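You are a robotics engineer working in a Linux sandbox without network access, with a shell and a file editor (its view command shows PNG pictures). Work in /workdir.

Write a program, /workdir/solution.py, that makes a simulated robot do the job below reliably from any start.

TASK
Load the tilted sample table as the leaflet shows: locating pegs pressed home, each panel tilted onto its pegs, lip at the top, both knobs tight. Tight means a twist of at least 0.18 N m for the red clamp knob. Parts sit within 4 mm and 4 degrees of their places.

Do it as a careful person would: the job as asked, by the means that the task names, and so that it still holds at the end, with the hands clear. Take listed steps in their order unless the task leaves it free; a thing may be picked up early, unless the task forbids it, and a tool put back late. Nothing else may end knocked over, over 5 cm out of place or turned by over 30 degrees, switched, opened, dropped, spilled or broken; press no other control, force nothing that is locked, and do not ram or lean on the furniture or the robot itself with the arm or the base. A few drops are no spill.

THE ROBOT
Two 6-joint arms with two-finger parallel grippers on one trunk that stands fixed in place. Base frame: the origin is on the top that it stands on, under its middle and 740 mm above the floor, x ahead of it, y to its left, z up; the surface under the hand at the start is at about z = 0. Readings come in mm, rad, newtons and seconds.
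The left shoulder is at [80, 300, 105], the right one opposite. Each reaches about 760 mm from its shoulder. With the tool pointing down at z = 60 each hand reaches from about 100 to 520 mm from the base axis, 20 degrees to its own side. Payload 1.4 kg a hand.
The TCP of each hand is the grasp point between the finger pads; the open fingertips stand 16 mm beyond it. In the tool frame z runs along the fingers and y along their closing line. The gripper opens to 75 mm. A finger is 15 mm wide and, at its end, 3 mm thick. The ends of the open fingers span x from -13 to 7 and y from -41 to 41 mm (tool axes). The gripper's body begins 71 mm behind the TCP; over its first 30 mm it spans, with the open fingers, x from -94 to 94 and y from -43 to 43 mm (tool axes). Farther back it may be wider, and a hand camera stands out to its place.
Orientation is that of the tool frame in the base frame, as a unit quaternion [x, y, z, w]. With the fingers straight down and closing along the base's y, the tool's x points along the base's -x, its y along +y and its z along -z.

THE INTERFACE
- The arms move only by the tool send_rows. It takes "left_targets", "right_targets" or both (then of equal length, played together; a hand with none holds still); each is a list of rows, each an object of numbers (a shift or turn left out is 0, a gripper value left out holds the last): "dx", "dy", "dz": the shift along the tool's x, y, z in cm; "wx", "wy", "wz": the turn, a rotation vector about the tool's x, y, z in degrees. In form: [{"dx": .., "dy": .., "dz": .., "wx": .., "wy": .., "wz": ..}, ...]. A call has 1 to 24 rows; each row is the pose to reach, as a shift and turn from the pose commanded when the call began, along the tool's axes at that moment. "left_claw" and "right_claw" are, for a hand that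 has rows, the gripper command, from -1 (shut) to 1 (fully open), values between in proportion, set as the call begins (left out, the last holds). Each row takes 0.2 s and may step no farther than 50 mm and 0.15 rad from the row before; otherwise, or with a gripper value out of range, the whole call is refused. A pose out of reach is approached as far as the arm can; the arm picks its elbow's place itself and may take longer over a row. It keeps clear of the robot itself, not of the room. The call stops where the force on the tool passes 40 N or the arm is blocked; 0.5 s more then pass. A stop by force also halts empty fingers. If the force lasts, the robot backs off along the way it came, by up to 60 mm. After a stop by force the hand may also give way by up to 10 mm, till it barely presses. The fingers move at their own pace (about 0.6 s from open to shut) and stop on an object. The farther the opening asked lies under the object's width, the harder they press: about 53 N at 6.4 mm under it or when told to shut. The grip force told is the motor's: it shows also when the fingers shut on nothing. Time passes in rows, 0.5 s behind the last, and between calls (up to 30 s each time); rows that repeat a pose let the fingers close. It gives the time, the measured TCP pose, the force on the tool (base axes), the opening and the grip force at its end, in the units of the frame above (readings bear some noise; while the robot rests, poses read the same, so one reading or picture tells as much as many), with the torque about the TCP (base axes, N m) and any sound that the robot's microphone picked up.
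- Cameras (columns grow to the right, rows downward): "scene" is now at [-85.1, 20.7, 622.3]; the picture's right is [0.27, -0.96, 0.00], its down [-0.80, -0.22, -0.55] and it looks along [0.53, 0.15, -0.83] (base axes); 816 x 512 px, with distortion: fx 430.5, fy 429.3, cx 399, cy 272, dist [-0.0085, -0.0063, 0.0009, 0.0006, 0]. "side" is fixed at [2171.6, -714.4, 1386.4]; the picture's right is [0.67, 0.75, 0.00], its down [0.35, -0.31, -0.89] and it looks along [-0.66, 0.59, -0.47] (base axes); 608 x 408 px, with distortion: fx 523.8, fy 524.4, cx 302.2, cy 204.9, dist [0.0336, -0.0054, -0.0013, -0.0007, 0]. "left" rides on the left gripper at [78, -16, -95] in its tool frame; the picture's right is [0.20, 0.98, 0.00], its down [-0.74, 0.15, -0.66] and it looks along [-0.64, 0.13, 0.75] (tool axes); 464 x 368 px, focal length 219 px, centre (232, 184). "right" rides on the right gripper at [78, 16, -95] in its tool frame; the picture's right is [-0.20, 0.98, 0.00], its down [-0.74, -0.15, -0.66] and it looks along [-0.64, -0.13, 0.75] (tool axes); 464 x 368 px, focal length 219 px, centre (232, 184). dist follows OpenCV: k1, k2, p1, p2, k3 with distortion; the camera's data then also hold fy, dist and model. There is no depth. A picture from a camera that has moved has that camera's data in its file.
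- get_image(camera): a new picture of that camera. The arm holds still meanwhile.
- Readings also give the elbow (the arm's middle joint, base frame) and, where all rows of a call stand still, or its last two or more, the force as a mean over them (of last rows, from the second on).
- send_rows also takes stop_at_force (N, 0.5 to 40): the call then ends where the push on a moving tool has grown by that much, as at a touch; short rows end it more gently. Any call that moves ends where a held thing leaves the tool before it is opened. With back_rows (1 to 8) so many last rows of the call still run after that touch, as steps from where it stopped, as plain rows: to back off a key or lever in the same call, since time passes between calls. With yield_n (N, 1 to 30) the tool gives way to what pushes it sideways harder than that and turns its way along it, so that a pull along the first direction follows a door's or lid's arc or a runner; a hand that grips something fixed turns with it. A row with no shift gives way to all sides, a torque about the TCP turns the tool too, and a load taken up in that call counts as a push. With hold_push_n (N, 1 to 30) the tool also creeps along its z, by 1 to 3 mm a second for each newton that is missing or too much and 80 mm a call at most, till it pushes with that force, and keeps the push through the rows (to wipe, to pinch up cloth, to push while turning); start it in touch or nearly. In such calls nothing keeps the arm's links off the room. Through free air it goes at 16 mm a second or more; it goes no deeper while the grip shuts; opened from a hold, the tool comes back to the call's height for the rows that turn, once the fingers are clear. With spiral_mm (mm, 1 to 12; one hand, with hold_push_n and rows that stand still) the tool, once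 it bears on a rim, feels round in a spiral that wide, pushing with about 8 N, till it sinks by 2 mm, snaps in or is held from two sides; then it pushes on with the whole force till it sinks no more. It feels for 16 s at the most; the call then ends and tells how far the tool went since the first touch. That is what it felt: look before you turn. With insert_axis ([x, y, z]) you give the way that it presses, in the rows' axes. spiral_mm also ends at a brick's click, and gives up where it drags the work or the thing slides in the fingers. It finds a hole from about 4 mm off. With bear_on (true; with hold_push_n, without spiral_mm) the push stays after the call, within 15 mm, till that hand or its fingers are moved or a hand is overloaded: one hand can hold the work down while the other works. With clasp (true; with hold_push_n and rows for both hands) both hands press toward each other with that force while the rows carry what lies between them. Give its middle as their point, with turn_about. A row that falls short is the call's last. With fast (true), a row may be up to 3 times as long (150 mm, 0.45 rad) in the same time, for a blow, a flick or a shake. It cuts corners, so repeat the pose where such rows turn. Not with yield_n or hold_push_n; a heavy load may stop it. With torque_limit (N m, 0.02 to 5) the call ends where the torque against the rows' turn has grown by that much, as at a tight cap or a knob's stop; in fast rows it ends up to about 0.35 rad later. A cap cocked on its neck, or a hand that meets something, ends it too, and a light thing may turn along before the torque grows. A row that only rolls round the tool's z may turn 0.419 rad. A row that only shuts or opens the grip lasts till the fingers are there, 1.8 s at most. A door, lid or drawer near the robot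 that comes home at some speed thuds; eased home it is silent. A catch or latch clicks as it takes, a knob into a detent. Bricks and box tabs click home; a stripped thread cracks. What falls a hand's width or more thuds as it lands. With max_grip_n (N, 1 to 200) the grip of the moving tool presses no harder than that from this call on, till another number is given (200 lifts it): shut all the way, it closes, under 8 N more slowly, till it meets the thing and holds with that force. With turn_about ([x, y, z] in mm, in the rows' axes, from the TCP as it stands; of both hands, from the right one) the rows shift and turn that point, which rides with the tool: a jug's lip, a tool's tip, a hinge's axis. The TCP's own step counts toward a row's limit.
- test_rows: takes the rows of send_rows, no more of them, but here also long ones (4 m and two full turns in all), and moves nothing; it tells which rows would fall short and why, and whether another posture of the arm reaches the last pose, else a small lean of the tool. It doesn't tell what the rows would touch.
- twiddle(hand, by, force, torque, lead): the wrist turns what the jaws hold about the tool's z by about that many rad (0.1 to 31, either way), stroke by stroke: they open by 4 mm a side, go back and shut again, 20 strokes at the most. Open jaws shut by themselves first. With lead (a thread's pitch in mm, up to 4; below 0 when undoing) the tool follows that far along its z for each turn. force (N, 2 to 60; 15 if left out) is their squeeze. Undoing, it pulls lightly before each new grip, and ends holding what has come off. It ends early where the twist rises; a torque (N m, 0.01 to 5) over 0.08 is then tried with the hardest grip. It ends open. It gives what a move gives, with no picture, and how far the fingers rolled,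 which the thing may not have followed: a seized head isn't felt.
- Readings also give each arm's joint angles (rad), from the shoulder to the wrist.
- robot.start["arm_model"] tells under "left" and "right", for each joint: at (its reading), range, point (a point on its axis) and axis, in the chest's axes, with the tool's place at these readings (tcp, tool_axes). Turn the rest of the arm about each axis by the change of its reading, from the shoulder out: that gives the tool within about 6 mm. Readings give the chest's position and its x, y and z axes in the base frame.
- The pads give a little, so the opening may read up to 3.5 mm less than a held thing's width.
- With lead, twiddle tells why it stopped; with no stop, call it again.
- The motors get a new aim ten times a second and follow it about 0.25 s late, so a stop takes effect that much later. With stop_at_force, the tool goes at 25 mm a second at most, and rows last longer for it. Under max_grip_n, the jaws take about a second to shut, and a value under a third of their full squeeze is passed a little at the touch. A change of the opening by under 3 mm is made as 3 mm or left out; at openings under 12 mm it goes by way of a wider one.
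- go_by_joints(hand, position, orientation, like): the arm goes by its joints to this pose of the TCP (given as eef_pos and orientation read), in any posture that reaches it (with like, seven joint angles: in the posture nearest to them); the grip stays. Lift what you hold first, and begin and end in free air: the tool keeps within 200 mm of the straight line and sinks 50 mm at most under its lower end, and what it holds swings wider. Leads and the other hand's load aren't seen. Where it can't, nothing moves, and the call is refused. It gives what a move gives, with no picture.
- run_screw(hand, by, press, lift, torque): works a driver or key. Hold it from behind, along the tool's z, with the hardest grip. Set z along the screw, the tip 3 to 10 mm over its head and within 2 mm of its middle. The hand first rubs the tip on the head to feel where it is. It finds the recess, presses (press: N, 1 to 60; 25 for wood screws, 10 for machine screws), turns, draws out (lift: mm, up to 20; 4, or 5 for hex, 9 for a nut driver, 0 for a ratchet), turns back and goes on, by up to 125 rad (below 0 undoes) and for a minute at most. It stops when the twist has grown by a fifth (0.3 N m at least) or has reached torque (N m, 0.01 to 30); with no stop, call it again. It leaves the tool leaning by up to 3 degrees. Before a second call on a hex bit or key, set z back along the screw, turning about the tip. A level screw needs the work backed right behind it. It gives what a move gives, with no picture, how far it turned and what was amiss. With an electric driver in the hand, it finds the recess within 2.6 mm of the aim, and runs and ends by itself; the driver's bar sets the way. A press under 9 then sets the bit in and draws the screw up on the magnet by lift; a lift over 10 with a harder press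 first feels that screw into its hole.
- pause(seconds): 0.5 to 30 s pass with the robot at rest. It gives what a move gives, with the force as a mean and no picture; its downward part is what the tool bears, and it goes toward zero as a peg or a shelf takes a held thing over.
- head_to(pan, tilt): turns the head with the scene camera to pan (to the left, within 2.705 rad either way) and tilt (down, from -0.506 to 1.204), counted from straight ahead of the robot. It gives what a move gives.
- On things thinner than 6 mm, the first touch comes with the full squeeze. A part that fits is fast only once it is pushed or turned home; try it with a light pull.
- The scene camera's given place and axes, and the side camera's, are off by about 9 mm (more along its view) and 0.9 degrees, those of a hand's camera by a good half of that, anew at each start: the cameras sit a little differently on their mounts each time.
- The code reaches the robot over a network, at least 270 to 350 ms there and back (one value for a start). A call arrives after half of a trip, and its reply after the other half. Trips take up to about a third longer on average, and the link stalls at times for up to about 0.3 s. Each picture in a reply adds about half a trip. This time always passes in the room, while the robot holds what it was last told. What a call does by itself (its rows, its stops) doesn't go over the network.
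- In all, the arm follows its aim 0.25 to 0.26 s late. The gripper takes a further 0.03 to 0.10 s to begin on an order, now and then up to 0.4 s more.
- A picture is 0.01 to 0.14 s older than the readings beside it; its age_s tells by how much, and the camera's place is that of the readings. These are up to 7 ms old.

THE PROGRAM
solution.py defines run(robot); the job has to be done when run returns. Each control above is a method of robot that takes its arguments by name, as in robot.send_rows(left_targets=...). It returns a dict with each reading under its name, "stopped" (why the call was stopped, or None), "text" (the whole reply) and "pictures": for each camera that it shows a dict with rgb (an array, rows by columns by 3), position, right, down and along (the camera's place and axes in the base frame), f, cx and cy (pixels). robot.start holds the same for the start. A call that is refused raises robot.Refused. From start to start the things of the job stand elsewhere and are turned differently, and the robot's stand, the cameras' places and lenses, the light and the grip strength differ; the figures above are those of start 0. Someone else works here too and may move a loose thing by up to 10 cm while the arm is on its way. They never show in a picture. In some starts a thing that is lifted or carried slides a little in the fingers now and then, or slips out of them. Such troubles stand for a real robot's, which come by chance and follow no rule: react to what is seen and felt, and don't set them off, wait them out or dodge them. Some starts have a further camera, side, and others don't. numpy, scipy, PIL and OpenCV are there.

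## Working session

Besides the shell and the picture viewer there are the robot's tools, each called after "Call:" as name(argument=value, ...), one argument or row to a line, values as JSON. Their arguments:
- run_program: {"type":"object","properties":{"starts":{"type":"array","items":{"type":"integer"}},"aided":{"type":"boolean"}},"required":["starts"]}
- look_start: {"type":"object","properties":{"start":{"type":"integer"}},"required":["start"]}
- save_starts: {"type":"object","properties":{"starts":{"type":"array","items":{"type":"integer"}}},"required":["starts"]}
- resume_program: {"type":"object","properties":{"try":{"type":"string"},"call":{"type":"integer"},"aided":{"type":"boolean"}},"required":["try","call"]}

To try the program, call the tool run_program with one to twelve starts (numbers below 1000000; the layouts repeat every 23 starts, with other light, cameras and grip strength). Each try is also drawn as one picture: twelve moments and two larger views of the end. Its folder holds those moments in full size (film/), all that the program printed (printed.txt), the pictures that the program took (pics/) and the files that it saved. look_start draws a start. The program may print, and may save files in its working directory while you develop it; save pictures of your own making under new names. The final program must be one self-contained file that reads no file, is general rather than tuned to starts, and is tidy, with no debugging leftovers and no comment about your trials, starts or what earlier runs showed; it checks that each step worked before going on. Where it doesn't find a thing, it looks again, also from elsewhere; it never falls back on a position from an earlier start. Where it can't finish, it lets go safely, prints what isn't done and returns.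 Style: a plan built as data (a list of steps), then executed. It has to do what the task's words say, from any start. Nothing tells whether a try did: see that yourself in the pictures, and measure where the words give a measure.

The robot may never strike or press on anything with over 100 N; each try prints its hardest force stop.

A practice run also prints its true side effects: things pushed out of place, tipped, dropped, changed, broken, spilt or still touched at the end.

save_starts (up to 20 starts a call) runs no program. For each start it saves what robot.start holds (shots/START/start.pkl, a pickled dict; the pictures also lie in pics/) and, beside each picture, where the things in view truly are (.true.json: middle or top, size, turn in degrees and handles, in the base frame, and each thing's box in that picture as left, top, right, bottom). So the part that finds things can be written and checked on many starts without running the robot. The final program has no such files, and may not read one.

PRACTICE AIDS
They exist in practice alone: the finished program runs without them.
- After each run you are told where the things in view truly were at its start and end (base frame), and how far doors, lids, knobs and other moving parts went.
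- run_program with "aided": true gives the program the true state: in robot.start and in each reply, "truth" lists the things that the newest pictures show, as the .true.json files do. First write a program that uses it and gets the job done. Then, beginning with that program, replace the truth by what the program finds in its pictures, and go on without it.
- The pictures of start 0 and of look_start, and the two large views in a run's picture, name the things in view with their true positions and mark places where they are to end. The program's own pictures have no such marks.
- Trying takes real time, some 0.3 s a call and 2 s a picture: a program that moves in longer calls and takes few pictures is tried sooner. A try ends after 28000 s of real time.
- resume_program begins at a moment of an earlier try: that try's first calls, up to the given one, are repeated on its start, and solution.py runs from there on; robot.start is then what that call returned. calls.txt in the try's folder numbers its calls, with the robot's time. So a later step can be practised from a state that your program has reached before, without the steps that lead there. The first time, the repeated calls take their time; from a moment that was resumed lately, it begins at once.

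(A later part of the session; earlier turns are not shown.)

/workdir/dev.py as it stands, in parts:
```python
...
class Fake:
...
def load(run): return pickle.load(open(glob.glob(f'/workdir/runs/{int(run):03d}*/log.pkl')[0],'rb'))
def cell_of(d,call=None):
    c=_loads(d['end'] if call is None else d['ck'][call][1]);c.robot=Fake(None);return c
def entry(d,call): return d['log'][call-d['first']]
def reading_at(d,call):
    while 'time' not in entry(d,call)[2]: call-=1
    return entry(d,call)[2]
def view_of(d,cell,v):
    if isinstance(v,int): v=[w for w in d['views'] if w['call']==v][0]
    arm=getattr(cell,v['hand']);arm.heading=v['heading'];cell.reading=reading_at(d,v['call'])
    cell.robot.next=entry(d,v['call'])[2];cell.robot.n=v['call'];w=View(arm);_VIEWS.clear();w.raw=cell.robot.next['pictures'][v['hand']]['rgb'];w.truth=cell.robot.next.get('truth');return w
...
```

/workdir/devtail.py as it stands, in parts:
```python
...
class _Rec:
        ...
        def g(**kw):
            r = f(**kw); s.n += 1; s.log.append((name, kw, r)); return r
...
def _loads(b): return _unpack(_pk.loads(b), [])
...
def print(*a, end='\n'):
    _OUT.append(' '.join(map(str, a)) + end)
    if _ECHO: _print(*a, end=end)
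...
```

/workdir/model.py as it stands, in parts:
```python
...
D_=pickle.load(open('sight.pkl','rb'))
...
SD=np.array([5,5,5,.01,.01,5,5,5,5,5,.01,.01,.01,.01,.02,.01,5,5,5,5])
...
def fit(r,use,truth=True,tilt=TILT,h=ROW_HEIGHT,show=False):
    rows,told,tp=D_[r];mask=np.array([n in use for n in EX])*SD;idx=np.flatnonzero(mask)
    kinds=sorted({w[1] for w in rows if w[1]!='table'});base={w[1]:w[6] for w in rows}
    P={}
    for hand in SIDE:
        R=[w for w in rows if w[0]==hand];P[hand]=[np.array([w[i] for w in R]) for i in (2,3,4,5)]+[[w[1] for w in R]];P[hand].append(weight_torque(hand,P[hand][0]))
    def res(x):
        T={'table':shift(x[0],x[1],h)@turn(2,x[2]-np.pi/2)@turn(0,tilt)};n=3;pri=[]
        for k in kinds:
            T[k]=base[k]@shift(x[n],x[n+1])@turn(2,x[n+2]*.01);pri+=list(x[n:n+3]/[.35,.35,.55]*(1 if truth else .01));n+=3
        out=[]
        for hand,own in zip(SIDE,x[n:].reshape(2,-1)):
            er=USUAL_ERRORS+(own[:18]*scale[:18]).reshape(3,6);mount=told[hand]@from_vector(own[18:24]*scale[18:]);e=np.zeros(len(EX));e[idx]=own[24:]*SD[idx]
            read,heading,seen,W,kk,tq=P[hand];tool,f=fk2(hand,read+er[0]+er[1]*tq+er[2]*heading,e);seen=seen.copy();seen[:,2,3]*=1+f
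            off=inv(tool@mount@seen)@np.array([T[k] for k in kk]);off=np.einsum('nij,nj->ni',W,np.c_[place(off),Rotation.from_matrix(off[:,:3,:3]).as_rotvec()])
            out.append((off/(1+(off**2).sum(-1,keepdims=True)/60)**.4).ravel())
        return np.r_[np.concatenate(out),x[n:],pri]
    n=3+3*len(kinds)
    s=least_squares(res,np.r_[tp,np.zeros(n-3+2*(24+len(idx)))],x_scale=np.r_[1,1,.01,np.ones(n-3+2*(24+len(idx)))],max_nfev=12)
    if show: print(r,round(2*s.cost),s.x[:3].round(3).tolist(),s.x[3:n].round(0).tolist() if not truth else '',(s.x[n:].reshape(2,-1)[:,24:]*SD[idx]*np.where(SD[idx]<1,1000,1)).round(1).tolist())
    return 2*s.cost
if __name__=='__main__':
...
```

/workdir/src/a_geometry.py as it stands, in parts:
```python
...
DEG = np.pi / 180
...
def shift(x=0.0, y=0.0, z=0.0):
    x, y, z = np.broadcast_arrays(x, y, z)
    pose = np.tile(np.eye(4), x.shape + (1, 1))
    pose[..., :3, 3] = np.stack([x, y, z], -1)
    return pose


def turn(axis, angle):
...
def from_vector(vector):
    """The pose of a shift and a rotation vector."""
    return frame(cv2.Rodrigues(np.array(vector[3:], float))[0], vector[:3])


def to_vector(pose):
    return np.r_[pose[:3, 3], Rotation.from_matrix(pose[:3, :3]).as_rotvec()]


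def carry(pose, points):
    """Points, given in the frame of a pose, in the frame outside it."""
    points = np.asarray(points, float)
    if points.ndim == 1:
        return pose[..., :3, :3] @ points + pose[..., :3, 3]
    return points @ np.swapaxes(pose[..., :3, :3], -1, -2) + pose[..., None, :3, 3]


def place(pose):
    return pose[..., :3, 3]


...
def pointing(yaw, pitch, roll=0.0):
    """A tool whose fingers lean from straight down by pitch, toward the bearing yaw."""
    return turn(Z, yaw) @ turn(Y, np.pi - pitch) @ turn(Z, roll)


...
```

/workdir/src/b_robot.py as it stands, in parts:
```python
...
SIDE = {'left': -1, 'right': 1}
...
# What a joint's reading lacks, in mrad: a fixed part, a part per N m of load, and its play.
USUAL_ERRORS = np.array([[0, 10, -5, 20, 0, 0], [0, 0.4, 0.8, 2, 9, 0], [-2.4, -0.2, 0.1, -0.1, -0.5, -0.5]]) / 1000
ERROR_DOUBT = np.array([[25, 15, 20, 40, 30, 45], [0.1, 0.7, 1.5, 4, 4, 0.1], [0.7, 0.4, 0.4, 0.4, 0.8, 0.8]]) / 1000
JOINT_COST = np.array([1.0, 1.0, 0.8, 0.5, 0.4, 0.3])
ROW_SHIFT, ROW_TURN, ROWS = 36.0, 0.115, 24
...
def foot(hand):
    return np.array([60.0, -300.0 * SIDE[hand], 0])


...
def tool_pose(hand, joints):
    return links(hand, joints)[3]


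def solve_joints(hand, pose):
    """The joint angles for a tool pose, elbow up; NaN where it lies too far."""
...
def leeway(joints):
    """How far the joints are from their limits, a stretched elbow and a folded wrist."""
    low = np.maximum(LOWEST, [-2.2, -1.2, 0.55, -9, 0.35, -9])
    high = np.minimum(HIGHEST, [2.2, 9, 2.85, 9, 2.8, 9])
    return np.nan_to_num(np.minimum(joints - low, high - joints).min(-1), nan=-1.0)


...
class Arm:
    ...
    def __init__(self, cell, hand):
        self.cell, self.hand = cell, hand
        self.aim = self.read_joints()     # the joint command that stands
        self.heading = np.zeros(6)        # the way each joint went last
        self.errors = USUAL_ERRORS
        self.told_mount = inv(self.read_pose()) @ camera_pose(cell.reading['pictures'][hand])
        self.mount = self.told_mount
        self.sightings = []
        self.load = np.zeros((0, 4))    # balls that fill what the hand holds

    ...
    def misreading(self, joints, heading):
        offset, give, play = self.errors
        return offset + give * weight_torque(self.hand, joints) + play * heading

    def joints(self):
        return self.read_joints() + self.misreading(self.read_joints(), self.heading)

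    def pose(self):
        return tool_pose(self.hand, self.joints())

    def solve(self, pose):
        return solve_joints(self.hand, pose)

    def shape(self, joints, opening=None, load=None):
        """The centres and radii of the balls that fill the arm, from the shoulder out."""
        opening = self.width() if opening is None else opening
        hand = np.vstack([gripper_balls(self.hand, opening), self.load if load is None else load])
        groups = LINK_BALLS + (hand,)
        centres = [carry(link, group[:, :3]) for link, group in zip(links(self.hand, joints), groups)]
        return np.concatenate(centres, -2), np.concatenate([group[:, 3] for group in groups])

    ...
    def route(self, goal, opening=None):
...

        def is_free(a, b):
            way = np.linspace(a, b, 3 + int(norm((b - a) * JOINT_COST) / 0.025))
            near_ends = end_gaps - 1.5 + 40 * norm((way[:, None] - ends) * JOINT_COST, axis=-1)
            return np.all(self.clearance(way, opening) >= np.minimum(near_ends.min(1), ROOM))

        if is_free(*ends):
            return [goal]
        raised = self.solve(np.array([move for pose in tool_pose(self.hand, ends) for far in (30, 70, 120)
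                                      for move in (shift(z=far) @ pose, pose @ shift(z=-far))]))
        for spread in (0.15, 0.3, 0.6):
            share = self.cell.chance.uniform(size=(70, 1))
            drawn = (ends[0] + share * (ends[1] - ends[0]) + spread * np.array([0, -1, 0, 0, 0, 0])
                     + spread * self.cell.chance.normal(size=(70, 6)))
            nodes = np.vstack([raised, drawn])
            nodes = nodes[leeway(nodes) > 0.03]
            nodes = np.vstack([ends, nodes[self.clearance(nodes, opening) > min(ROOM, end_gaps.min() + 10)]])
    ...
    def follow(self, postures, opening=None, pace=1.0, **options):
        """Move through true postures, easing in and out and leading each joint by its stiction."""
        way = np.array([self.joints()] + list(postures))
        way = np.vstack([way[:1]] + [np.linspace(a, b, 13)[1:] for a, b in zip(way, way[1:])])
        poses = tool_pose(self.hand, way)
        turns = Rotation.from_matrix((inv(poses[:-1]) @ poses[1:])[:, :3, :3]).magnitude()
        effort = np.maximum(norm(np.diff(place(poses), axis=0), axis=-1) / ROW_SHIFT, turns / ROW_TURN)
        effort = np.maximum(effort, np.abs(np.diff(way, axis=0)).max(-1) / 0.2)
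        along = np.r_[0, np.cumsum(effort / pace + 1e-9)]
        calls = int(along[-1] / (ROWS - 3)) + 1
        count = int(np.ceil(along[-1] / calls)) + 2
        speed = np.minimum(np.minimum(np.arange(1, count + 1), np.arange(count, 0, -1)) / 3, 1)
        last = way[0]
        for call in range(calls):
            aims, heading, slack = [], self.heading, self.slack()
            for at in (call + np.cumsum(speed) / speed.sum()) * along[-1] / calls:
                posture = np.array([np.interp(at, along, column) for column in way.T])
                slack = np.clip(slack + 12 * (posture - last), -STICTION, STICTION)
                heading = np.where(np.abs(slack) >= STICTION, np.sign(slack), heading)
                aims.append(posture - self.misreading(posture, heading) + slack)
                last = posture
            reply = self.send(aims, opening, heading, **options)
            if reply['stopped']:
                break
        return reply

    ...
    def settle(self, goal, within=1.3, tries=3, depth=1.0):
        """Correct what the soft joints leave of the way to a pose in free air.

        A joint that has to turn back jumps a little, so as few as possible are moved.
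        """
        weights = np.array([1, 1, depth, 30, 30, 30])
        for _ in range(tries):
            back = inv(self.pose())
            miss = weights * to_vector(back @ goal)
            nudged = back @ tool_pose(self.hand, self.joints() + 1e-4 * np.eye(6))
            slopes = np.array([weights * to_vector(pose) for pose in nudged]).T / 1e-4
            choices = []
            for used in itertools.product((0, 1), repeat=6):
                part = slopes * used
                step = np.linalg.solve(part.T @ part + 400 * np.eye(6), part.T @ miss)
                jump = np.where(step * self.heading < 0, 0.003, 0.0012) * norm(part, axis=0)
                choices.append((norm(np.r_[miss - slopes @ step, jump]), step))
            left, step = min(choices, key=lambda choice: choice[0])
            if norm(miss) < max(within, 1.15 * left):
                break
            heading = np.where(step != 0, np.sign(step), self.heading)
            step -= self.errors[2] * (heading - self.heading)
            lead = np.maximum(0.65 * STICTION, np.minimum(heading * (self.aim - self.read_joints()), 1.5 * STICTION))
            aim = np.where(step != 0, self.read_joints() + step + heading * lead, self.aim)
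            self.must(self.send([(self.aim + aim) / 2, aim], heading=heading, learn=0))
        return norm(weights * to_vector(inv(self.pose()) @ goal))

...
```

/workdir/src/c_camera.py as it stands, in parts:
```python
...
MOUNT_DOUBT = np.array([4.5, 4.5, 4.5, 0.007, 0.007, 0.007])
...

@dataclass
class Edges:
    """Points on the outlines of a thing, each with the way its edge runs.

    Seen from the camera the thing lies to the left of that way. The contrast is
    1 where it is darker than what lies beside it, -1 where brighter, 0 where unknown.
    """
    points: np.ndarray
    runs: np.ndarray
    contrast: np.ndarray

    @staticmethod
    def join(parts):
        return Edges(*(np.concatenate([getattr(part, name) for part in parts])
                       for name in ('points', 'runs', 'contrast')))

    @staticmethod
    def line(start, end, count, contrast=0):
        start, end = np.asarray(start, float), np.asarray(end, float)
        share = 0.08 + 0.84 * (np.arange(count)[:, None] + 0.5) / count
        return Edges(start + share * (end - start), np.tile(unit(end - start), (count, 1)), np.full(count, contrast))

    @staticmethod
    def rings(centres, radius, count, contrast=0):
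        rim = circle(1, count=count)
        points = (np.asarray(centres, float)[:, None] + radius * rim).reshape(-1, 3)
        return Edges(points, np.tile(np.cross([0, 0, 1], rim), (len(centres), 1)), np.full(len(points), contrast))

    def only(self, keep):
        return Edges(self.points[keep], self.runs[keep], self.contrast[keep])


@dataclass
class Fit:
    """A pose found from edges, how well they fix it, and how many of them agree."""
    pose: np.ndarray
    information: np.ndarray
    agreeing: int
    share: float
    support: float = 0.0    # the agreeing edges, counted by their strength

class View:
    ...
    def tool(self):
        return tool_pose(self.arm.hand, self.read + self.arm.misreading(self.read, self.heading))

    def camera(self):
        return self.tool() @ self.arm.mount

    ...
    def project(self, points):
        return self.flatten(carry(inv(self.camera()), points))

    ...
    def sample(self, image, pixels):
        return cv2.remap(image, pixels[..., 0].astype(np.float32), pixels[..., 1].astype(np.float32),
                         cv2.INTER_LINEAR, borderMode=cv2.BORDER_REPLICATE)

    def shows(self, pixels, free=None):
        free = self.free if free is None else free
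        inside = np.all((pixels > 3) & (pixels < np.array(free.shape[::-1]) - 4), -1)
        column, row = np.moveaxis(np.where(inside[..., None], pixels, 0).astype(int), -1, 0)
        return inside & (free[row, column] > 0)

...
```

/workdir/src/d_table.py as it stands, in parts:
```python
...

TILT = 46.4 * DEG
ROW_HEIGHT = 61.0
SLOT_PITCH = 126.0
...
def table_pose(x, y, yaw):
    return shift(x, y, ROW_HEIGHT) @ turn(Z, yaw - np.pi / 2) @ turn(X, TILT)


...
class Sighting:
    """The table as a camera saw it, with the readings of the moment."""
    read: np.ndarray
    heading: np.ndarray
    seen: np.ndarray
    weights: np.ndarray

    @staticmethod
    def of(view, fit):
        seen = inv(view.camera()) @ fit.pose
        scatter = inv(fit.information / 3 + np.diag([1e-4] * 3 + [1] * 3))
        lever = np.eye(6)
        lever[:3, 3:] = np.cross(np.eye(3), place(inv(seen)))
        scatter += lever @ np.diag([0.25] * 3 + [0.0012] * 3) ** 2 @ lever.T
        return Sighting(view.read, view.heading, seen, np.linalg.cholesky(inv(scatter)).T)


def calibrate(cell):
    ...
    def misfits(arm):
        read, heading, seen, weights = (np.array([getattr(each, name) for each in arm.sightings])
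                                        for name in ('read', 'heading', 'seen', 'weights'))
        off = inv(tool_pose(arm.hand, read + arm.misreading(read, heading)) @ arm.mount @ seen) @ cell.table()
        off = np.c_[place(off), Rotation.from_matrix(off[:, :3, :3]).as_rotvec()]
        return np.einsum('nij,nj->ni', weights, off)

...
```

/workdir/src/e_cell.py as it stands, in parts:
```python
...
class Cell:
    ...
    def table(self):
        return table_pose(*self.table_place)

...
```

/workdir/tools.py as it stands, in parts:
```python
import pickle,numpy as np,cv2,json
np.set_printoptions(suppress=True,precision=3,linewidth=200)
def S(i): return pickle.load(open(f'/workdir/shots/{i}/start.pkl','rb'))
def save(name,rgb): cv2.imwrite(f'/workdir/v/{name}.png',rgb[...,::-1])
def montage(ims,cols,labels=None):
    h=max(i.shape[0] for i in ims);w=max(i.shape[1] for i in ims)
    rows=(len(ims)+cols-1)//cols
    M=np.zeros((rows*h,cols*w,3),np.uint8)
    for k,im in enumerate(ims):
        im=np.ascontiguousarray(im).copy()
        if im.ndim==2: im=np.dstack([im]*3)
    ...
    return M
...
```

```bash
cd /workdir && sed -i 's/    return 2\*s.cost/    global LAST; LAST=s.x[n:].reshape(2,-1)*np.r_[scale,SD[idx]]\n    return 2*s.cost/; s/max_nfev=12/max_nfev=25/' model.py && cat > m2.py <<'E'
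from model import *
import model
B=['bx','by','bz','brx','bry']
model.SD[:5]=[12,5,5,.01,.025]
A=[]
for r in D_:
    c=fit(r,B,tilt=47.6*DEG,h=63);A.append(model.LAST.copy());print(round(c),end=' ')
A=np.array(A);A[...,:18]+=USUAL_ERRORS.ravel();A[...,:18]*=1000;A[...,21:24]*=1000;A[...,27:]*=1000
np.set_printoptions(precision=1)
for nm,sl in (('off',slice(0,6)),('give',slice(6,12)),('play',slice(12,18)),('mount',slice(18,24)),('base',slice(24,29))):
    print(nm,'L',A[:,0,sl].mean(0),'R',A[:,1,sl].mean(0),'sd',A[:,:,sl].std(0).mean(0))
# reach
for hand in ('left',):
  for x in (332,382):
    T=table_pose(x,0,0);T=shift(x,0,63)@turn(Z,-np.pi/2)@turn(X,47.6*DEG)
    for nm,pt in (('hole',[0,0,30]),('hole+40',[0,0,70]),('stud',[0,88.5,25]),('stud+40',[0,88.5,65])):
        ys=np.arange(-400,600,5);P=pointing(0,47.6*DEG,0)[None].repeat(len(ys),0);P[:,:3,3]=carry(T,pt);P[:,1,3]=ys
        q=solve_joints(hand,P);ok=leeway(q)>0.03;print(x,nm,ys[ok].min(),ys[ok].max(),ok.sum()*5,q[ok][0].round(2).tolist())
E
export OMP_NUM_THREADS=1 OPENBLAS_NUM_THREADS=1; time python3 m2.py
```

```text
59 105 81 68 145 44 97 152 off L [  1.8   7.8  -3.9  24.    9.2 -23.4] R [ 0.6  6.1 -9.4 16.9  1.6  3.3] sd [ 7.5  4.4  7.4 38.7 26.  36.5]
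give L [ 0.   0.6  0.8  1.7 10.5 -0. ] R [-0.   0.5  1.   3.3 10.6  0. ] sd [0.  0.2 0.5 1.4 1.5 0. ]
play L [-2.4 -0.2  0.1 -0.2 -0.8 -0.5] R [-2.8 -0.3  0.2 -0.2 -0.5 -0.7] sd [0.2 0.1 0.1 0.1 0.3 0.1]
mount L [-1.  -2.1 -2.8 -2.4 -0.   1.2] R [-0.1 -1.2 -1.7 -3.   1.9  1.8] sd [2.5 4.7 4.4 4.7 3.7 2.7]
base L [  6.7  -1.3  -4.2   1.2 -21.3] R [  4.5  -0.6  -3.2  -3.9 -15.1] sd [9.6 2.3 1.5 2.  3.2]
332 hole -185 595 785 [1.26, 0.97, 0.67, 1.18, 2.35, 1.12]
332 hole+40 -180 595 780 [1.31, 0.94, 0.61, 1.32, 2.37, 1.2]
332 stud -140 595 740 [1.11, 0.86, 0.64, 1.19, 2.29, 0.93]
332 stud+40 -130 595 730 [1.15, 0.78, 0.66, 1.28, 2.31, 0.99]
382 hole -175 595 775 [1.16, 0.99, 0.64, 1.1, 2.31, 1.0]
382 hole+40 -170 595 770 [1.21, 0.92, 0.65, 1.2, 2.33, 1.06]
382 stud -120 595 720 [1.0, 0.87, 0.62, 1.11, 2.24, 0.81]
382 stud+40 -115 595 715 [1.05, 0.8, 0.63, 1.21, 2.26, 0.86]
real	0m5.306s
user	0m5.090s
sys	0m0.105s
```

```bash
cd /workdir && python3 - <<'E'
import re
def sub(f,a,b,n=1):
    s=open(f).read();assert s.count(a)>=1,(f,a);open(f,'w').write(s.replace(a,b) if n==0 else s.replace(a,b,n))
f='src/b_robot.py'
sub(f,'''USUAL_ERRORS = np.array([[0, 10, -5, 20, 0, 0], [0, 0.4, 0.8, 2, 9, 0], [-2.4, -0.2, 0.1, -0.1, -0.5, -0.5]]) / 1000
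ERROR_DOUBT = np.array([[25, 15, 20, 40, 30, 45], [0.1, 0.7, 1.5, 4, 4, 0.1], [0.7, 0.4, 0.4, 0.4, 0.8, 0.8]]) / 1000
''','''USUAL_ERRORS = np.array([[0, 7, -6, 20, 3, 0], [0, 0.55, 0.9, 2.5, 10.5, 0], [-2.6, -0.25, 0.15, -0.2, -0.65, -0.6]]) / 1000
ERROR_DOUBT = np.array([[12, 7, 10, 42, 32, 45], [0.1, 0.4, 0.9, 2.5, 2.5, 0.1], [0.5, 0.3, 0.3, 0.3, 0.5, 0.4]]) / 1000
# How the arm's foot stands off its nominal place, as a shift and a rotation vector.
USUAL_STAND = np.array([5, -1, -3.5, 0, -0.018, 0])
STAND_DOUBT = np.array([12, 3.5, 2.5, 0.005, 0.006, 1e-4])
''')
sub(f,'''        self.errors = USUAL_ERRORS
''','''        self.errors = USUAL_ERRORS
        self.stand = USUAL_STAND
''')
sub(f,'''    def pose(self):
        return tool_pose(self.hand, self.joints())

    def solve(self, pose):
        return solve_joints(self.hand, pose)
''','''    def base(self):
        return shift(*foot(self.hand)) @ from_vector(self.stand) @ shift(*-foot(self.hand))

    def pose(self, joints=None):
        return self.base() @ tool_pose(self.hand, self.joints() if joints is None else joints)

    def solve(self, pose):
        return solve_joints(self.hand, inv(self.base()) @ pose)
''')
sub(f,"centres = [carry(link, group[:, :3]) for","centres = [carry(self.base() @ link, group[:, :3]) for")
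sub(f,"for pose in tool_pose(self.hand, ends) for far","for pose in self.pose(ends) for far")
sub(f,"poses = tool_pose(self.hand, way)","poses = self.pose(way)")
sub(f,"nudged = back @ tool_pose(self.hand, self.joints() + 1e-4 * np.eye(6))","nudged = back @ self.pose(self.joints() + 1e-4 * np.eye(6))")
f='src/c_camera.py'
sub(f,"return tool_pose(self.arm.hand, self.read + self.arm.misreading(self.read, self.heading))","return self.arm.pose(self.read + self.arm.misreading(self.read, self.heading))")
f='src/d_table.py'
sub(f,"TILT = 46.4 * DEG\nROW_HEIGHT = 61.0","TILT = 47.6 * DEG\nROW_HEIGHT = 63.0")
s=open(f).read();i=s.index('@dataclass\nclass Sighting')
s=s[:i]+'''@dataclass
class Sighting:
    """The table, or a thing that lies level at a known height, as a camera saw it."""
    read: np.ndarray
    heading: np.ndarray
    seen: np.ndarray
    weights: np.ndarray
    height: float

    @staticmethod
    def of(view, fit, height=np.nan):
        seen = inv(view.camera()) @ fit.pose
        scatter = inv(fit.information / 3 + np.diag([1e-4] * 3 + [1] * 3))
        lever = np.eye(6)
        lever[:3, 3:] = np.cross(np.eye(3), place(inv(seen)))
        scatter += lever @ np.diag([0.25] * 3 + [0.0012] * 3) ** 2 @ lever.T
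        if not np.isnan(height):
            scatter += np.diag([1e3, 1e3, 0.5, 0.003, 0.003, 10]) ** 2
        return Sighting(view.read, view.heading, seen, np.linalg.cholesky(inv(scatter)).T, height)


def calibrate(cell):
    """Fit the table's place and the errors of the arms and their cameras to all sightings."""
    arms = [arm for arm in cell.arms if arm.sightings]
    scale = np.r_[ERROR_DOUBT.ravel(), STAND_DOUBT, MOUNT_DOUBT]

    def adopt(values):
        cell.table_place = values[:3] * [100, 100, 0.1]
        for arm, own in zip(arms, values[3:].reshape(len(arms), -1) * scale):
            arm.errors = USUAL_ERRORS + own[:18].reshape(3, 6)
            arm.stand = USUAL_STAND + own[18:24]
            arm.mount = arm.told_mount @ from_vector(own[24:])

    def misfits(arm):
        read, heading, seen, weights, height = (np.array([getattr(each, name) for each in arm.sightings])
                                                for name in ('read', 'heading', 'seen', 'weights', 'height'))
        found = arm.pose(read + arm.misreading(read, heading)) @ arm.mount @ seen
        level = shift(found[:, X, 3], found[:, Y, 3], height) @ turn(Z, np.arctan2(found[:, Y, X], found[:, X, X]))
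        off = inv(found) @ np.where(np.isnan(height)[:, None, None], cell.table(), level)
        off = np.c_[place(off), Rotation.from_matrix(off[:, :3, :3]).as_rotvec()]
        return np.einsum('nij,nj->ni', weights, off)

    def residuals(values):
        adopt(values)
        tamed = [off / (1 + (off ** 2).sum(-1, keepdims=True) / 60) ** 0.4 for off in map(misfits, arms)]
        return np.r_[np.concatenate(tamed).ravel(), values[3:], values[2]]

    start = [np.r_[(arm.errors - USUAL_ERRORS).ravel(), arm.stand - USUAL_STAND,
                   to_vector(inv(arm.told_mount) @ arm.mount)] / scale for arm in arms]
    adopt(least_squares(residuals, np.r_[cell.table_place / [100, 100, 0.1], np.concatenate(start)], max_nfev=25).x)
    return {arm.hand: norm(misfits(arm), axis=-1) for arm in arms}
'''
open(f,'w').write(s)
sub('dev.py',"c=_loads(d['end'] if call is None else d['ck'][call][1]);c.robot=Fake(None);return c","""c=_loads(d['end'] if call is None else d['ck'][call][1]);c.robot=Fake(None)
    for a in c.arms:
        if not hasattr(a,'stand'): a.stand=np.zeros(6)
    return c""")
E
cat > m3.py <<'E'
from dev import *
D_=pickle.load(open('sight.pkl','rb'))
def lev(row):
    hand,kind,read,heading,seen,W,M=row
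    sc=inv(W.T@W)+np.diag([1e3, 1e3, 0.5, 0.003, 0.003, 10]) ** 2
    return Sighting(read,heading,seen,np.linalg.cholesky(inv(sc)).T,M[2,3])
for r,(rows,told,tp) in D_.items():
    d=pickle.load(open(f'runs/014_start{r}/log.pkl','rb'));c=cell_of(d)
    for use in (0,1):
        for a in c.arms:
            a.errors=USUAL_ERRORS;a.stand=USUAL_STAND;a.mount=a.told_mount
            a.sightings=[Sighting(*w[2:6],np.nan) if w[1]=='table' else lev(w) for w in rows if w[0]==a.hand and (use or w[1]=='table')]
        m=calibrate(c);true=table_pose(332+50*round((c.table_place[0]-332)/50),50*round(c.table_place[1]/50),0);G=true@inv(c.table())
        out=[]
        for hand in SIDE:
          for kind in ('gold','silver','black','block'):
            a=getattr(c,hand);E=[]
            for w in rows:
                if w[:2]==(hand,kind) and w[4][2,3]<380:
                    P=G@a.pose(w[2]+a.misreading(w[2],w[3]))@a.mount@w[4];E.append(place(P)-place(w[6]))
            if E: out.append(f'{hand[0]}{kind[:3]} {np.median(E,0).round().astype(int)}')
        print(r,use,c.table_place.round(2),'mis',np.concatenate(list(m.values())).max().round(1),' '.join(out))
E
export OMP_NUM_THREADS=1 OPENBLAS_NUM_THREADS=1; time python3 m3.py
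```

```text
2 0 [378.92 150.13  -0.  ] mis 1.6 lgol [ 3  3 -3] lsil [ 0 -1  0] lblo [ 1 -8 -6] rbla [2 1 1] rblo [1 0 0]
2 1 [379.14 150.36  -0.  ] mis 1.7 lgol [ 3  3 -3] lsil [ 0 -1  0] lblo [ 1 -8 -6] rbla [2 1 1] rblo [1 0 0]
5 0 [375.88 152.85   0.  ] mis 1.5 lgol [-1  0  1] lsil [-1 -1  1] lblo [ 5 -6 -6] rgol [ 0  2 -1] rbla [ 3  0 -2] rblo [ 2 -1 -1]
5 1 [376.07 152.97   0.  ] mis 1.7 lgol [-1  0  1] lsil [-1 -1  1] lblo [ 5 -6 -6] rgol [ 0  2 -1] rbla [ 3  0 -2] rblo [ 2 -1  0]
8 0 [389.46 100.17  -0.  ] mis 1.6 lgol [-1 -1  0] lsil [ 0 -2 -1] lblo [ 6 -7 -7] rbla [ 1  1 -2] rblo [ 0  0 -1]
8 1 [389.28 100.43  -0.  ] mis 3.4 lgol [-1 -1  1] lsil [ 0 -2  0] lblo [ 6 -8 -7] rbla [ 1  1 -1] rblo [1 0 0]
14 0 [325.13  97.06  -0.  ] mis 3.5 lgol [0 1 1] lsil [-1  0  0] rbla [1 0 0] rblo [ 1 -1  0]
14 1 [325.28  97.5   -0.  ] mis 3.6 lgol [0 0 0] lsil [-1  0  0] rbla [1 0 0] rblo [1 0 0]
16 0 [393.58 102.86   0.  ] mis 12.1 lgol [-1  0  2] lsil [0 0 1] rgol [ 1  2 -2] rsil [ 0 -1  0] rbla [ 1  0 -1] rblo [ 0 -1 -1]
16 1 [393.51 103.33   0.  ] mis 11.7 lgol [-1  0  1] lsil [-1  0  0] rgol [ 1  2 -2] rsil [0 0 1] rbla [2 0 0] rblo [0 0 0]
19 0 [370.38 100.89  -0.01] mis 1.2 lgol [0 0 0] lsil [ 0 -1  0] rgol [-3 -4  2] rbla [ 0  0 -1] rblo [ 0  0 -1]
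19 1 [370.52 101.15  -0.01] mis 1.5 lgol [0 0 0] lsil [0 0 0] rgol [-3 -4  2] rbla [0 0 0] rblo [ 0  0 -1]
22 0 [325.8  -1.6  -0. ] mis 1.5 lgol [ 3  1 -3] lsil [ 0 -1  0] rbla [ 2  0 -1] rblo [ 1  0 -1]
22 1 [325.27  -1.49  -0.  ] mis 3.6 lgol [ 3  1 -2] lsil [ 0 -1  0] rbla [ 2 -1 -1] rblo [2 0 0]
12 0 [387.09  49.7   -0.  ] mis 1.6 lgol [ 2  1 -1] lsil [0 0 0] rbla [ 1  0 -1] rblo [ 0  0 -2]
12 1 [387.03  50.29  -0.  ] mis 3.7 lgol [ 2  1 -1] lsil [0 0 0] rbla [ 2 -1  0] rblo [1 0 0]
real	0m13.025s
user	0m12.393s
sys	0m0.186s
```

```bash
cd /workdir && python3 - <<'E'
def sub(f,a,b,n=1):
    s=open(f).read();assert s.count(a)>=1,(f,a);open(f,'w').write(s.replace(a,b) if n==0 else s.replace(a,b,n))
f='src/d_table.py'
sub(f,'"""The table, or a thing that lies level at a known height, as a camera saw it."""','"""The table as a camera saw it, with the readings of the moment."""')
sub(f,"    height: float\n","")
sub(f,"def of(view, fit, height=np.nan):","def of(view, fit):")
sub(f,"""        if not np.isnan(height):
            scatter += np.diag([1e3, 1e3, 0.5, 0.003, 0.003, 10]) ** 2
""","")
sub(f,".T, height)",".T)")
sub(f,"""        read, heading, seen, weights, height = (np.array([getattr(each, name) for each in arm.sightings])
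                                                for name in ('read', 'heading', 'seen', 'weights', 'height'))
        found = arm.pose(read + arm.misreading(read, heading)) @ arm.mount @ seen
        level = shift(found[:, X, 3], found[:, Y, 3], height) @ turn(Z, np.arctan2(found[:, Y, X], found[:, X, X]))
        off = inv(found) @ np.where(np.isnan(height)[:, None, None], cell.table(), level)
""","""        read, heading, seen, weights = (np.array([getattr(each, name) for each in arm.sightings])
                                        for name in ('read', 'heading', 'seen', 'weights'))
        off = inv(arm.pose(read + arm.misreading(read, heading)) @ arm.mount @ seen) @ cell.table()
""")
E
python3 - <<'E'
import os;os.chdir('/workdir')
from dev import *
ims=[]
for r in (2,5,8,16):
    d=pickle.load(open(f'runs/014_start{r}/log.pkl','rb'))
    ims.append(entry(d,d['views'][18]['call'])[2]['pictures']['left']['rgb'][::-1,::-1])
    ims.append(S(r)['pictures']['scene']['rgb'][:368,:464])
save('a',montage(ims,4))
E
```

```text
(no output)
```

View /workdir/v/a.png

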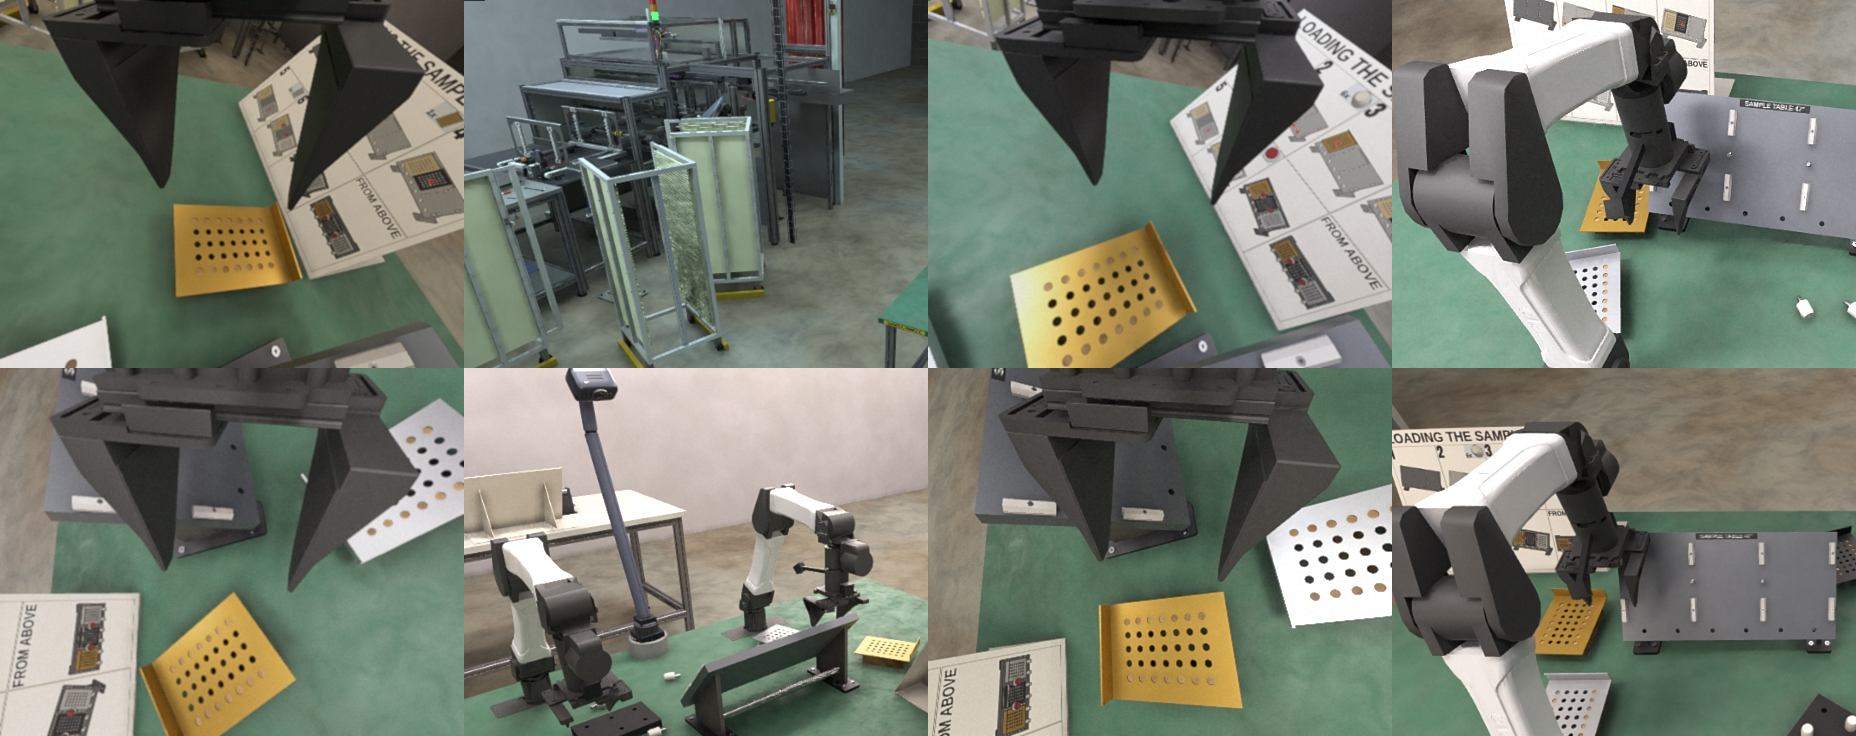

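View /workdir/start0/pics/000_scene.png

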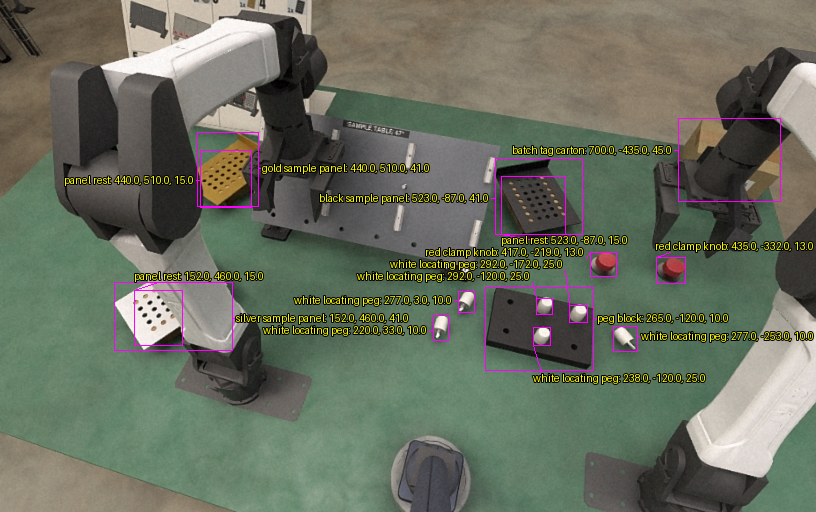

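```bash
cd /workdir && python3 - <<'E'
from dev import *
import json
for i in range(23):
    T={}
    for f in glob.glob(f'shots/{i}/pics/*.true.json'):
        for t in json.load(open(f))['things']: T[t['name']]=t
    l=[t for n,t in T.items() if 'leaf' in n];g=T.get('gold sample panel')
    if l: print(i,[(t['name'],t['centre'],t['size'],t['yaw']) for t in l],g and (g['centre'],g['yaw']))
ims=[]
for r in (2,5,8,12,14,16,19,22):
    d=pickle.load(open(f'runs/014_start{r}/log.pkl','rb'));c=cell_of(d)
    best=None
    for k in range(17):
        v=view_of(d,c,d['views'][k]);P=carry(table_pose(*c.table_place),np.dstack([*np.meshgrid(np.arange(-60,60,.4),np.arange(185,150,-.4)),np.zeros((88,300))]))
        px=v.project(P);s=v.shows(px).mean()**4*norm(px[0,0]-px[0,-1])
        if best is None or s>best[0]: best=(s,v.sample(v.raw,px))
    ims.append(best[1])
save('a',montage(ims,4))
E
```

```text
6 [('leaflet', [647.0, 542.0, 133.0], [420.0, 193.0, 265.0], -92.0)] ([447.0, 410.0, 41.0], -92.0)
7 [('leaflet', [644.0, 587.0, 133.0], [420.0, 193.0, 265.0], -89.0)] ([414.0, 425.0, 41.0], -108.0)
8 [('leaflet', [712.0, 538.0, 133.0], [420.0, 193.0, 265.0], -95.0)] ([460.0, 451.0, 41.0], -61.0)
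9 [('leaflet', [713.0, 484.0, 133.0], [420.0, 193.0, 265.0], -94.0)] ([457.0, 330.0, 41.0], -73.0)
11 [('leaflet', [676.0, 544.0, 133.0], [420.0, 193.0, 265.0], -87.0)] ([437.0, 433.0, 41.0], -74.0)
12 [('leaflet', [723.0, 422.0, 133.0], [420.0, 193.0, 265.0], -89.0)] ([471.0, 330.0, 41.0], -99.0)
18 [('leaflet', [639.0, 418.0, 133.0], [420.0, 193.0, 265.0], -90.0)] ([427.0, 452.0, 41.0], -87.0)
22 [('leaflet', [678.0, 414.0, 133.0], [420.0, 193.0, 265.0], -92.0)] ([469.0, 342.0, 41.0], -111.0)
```

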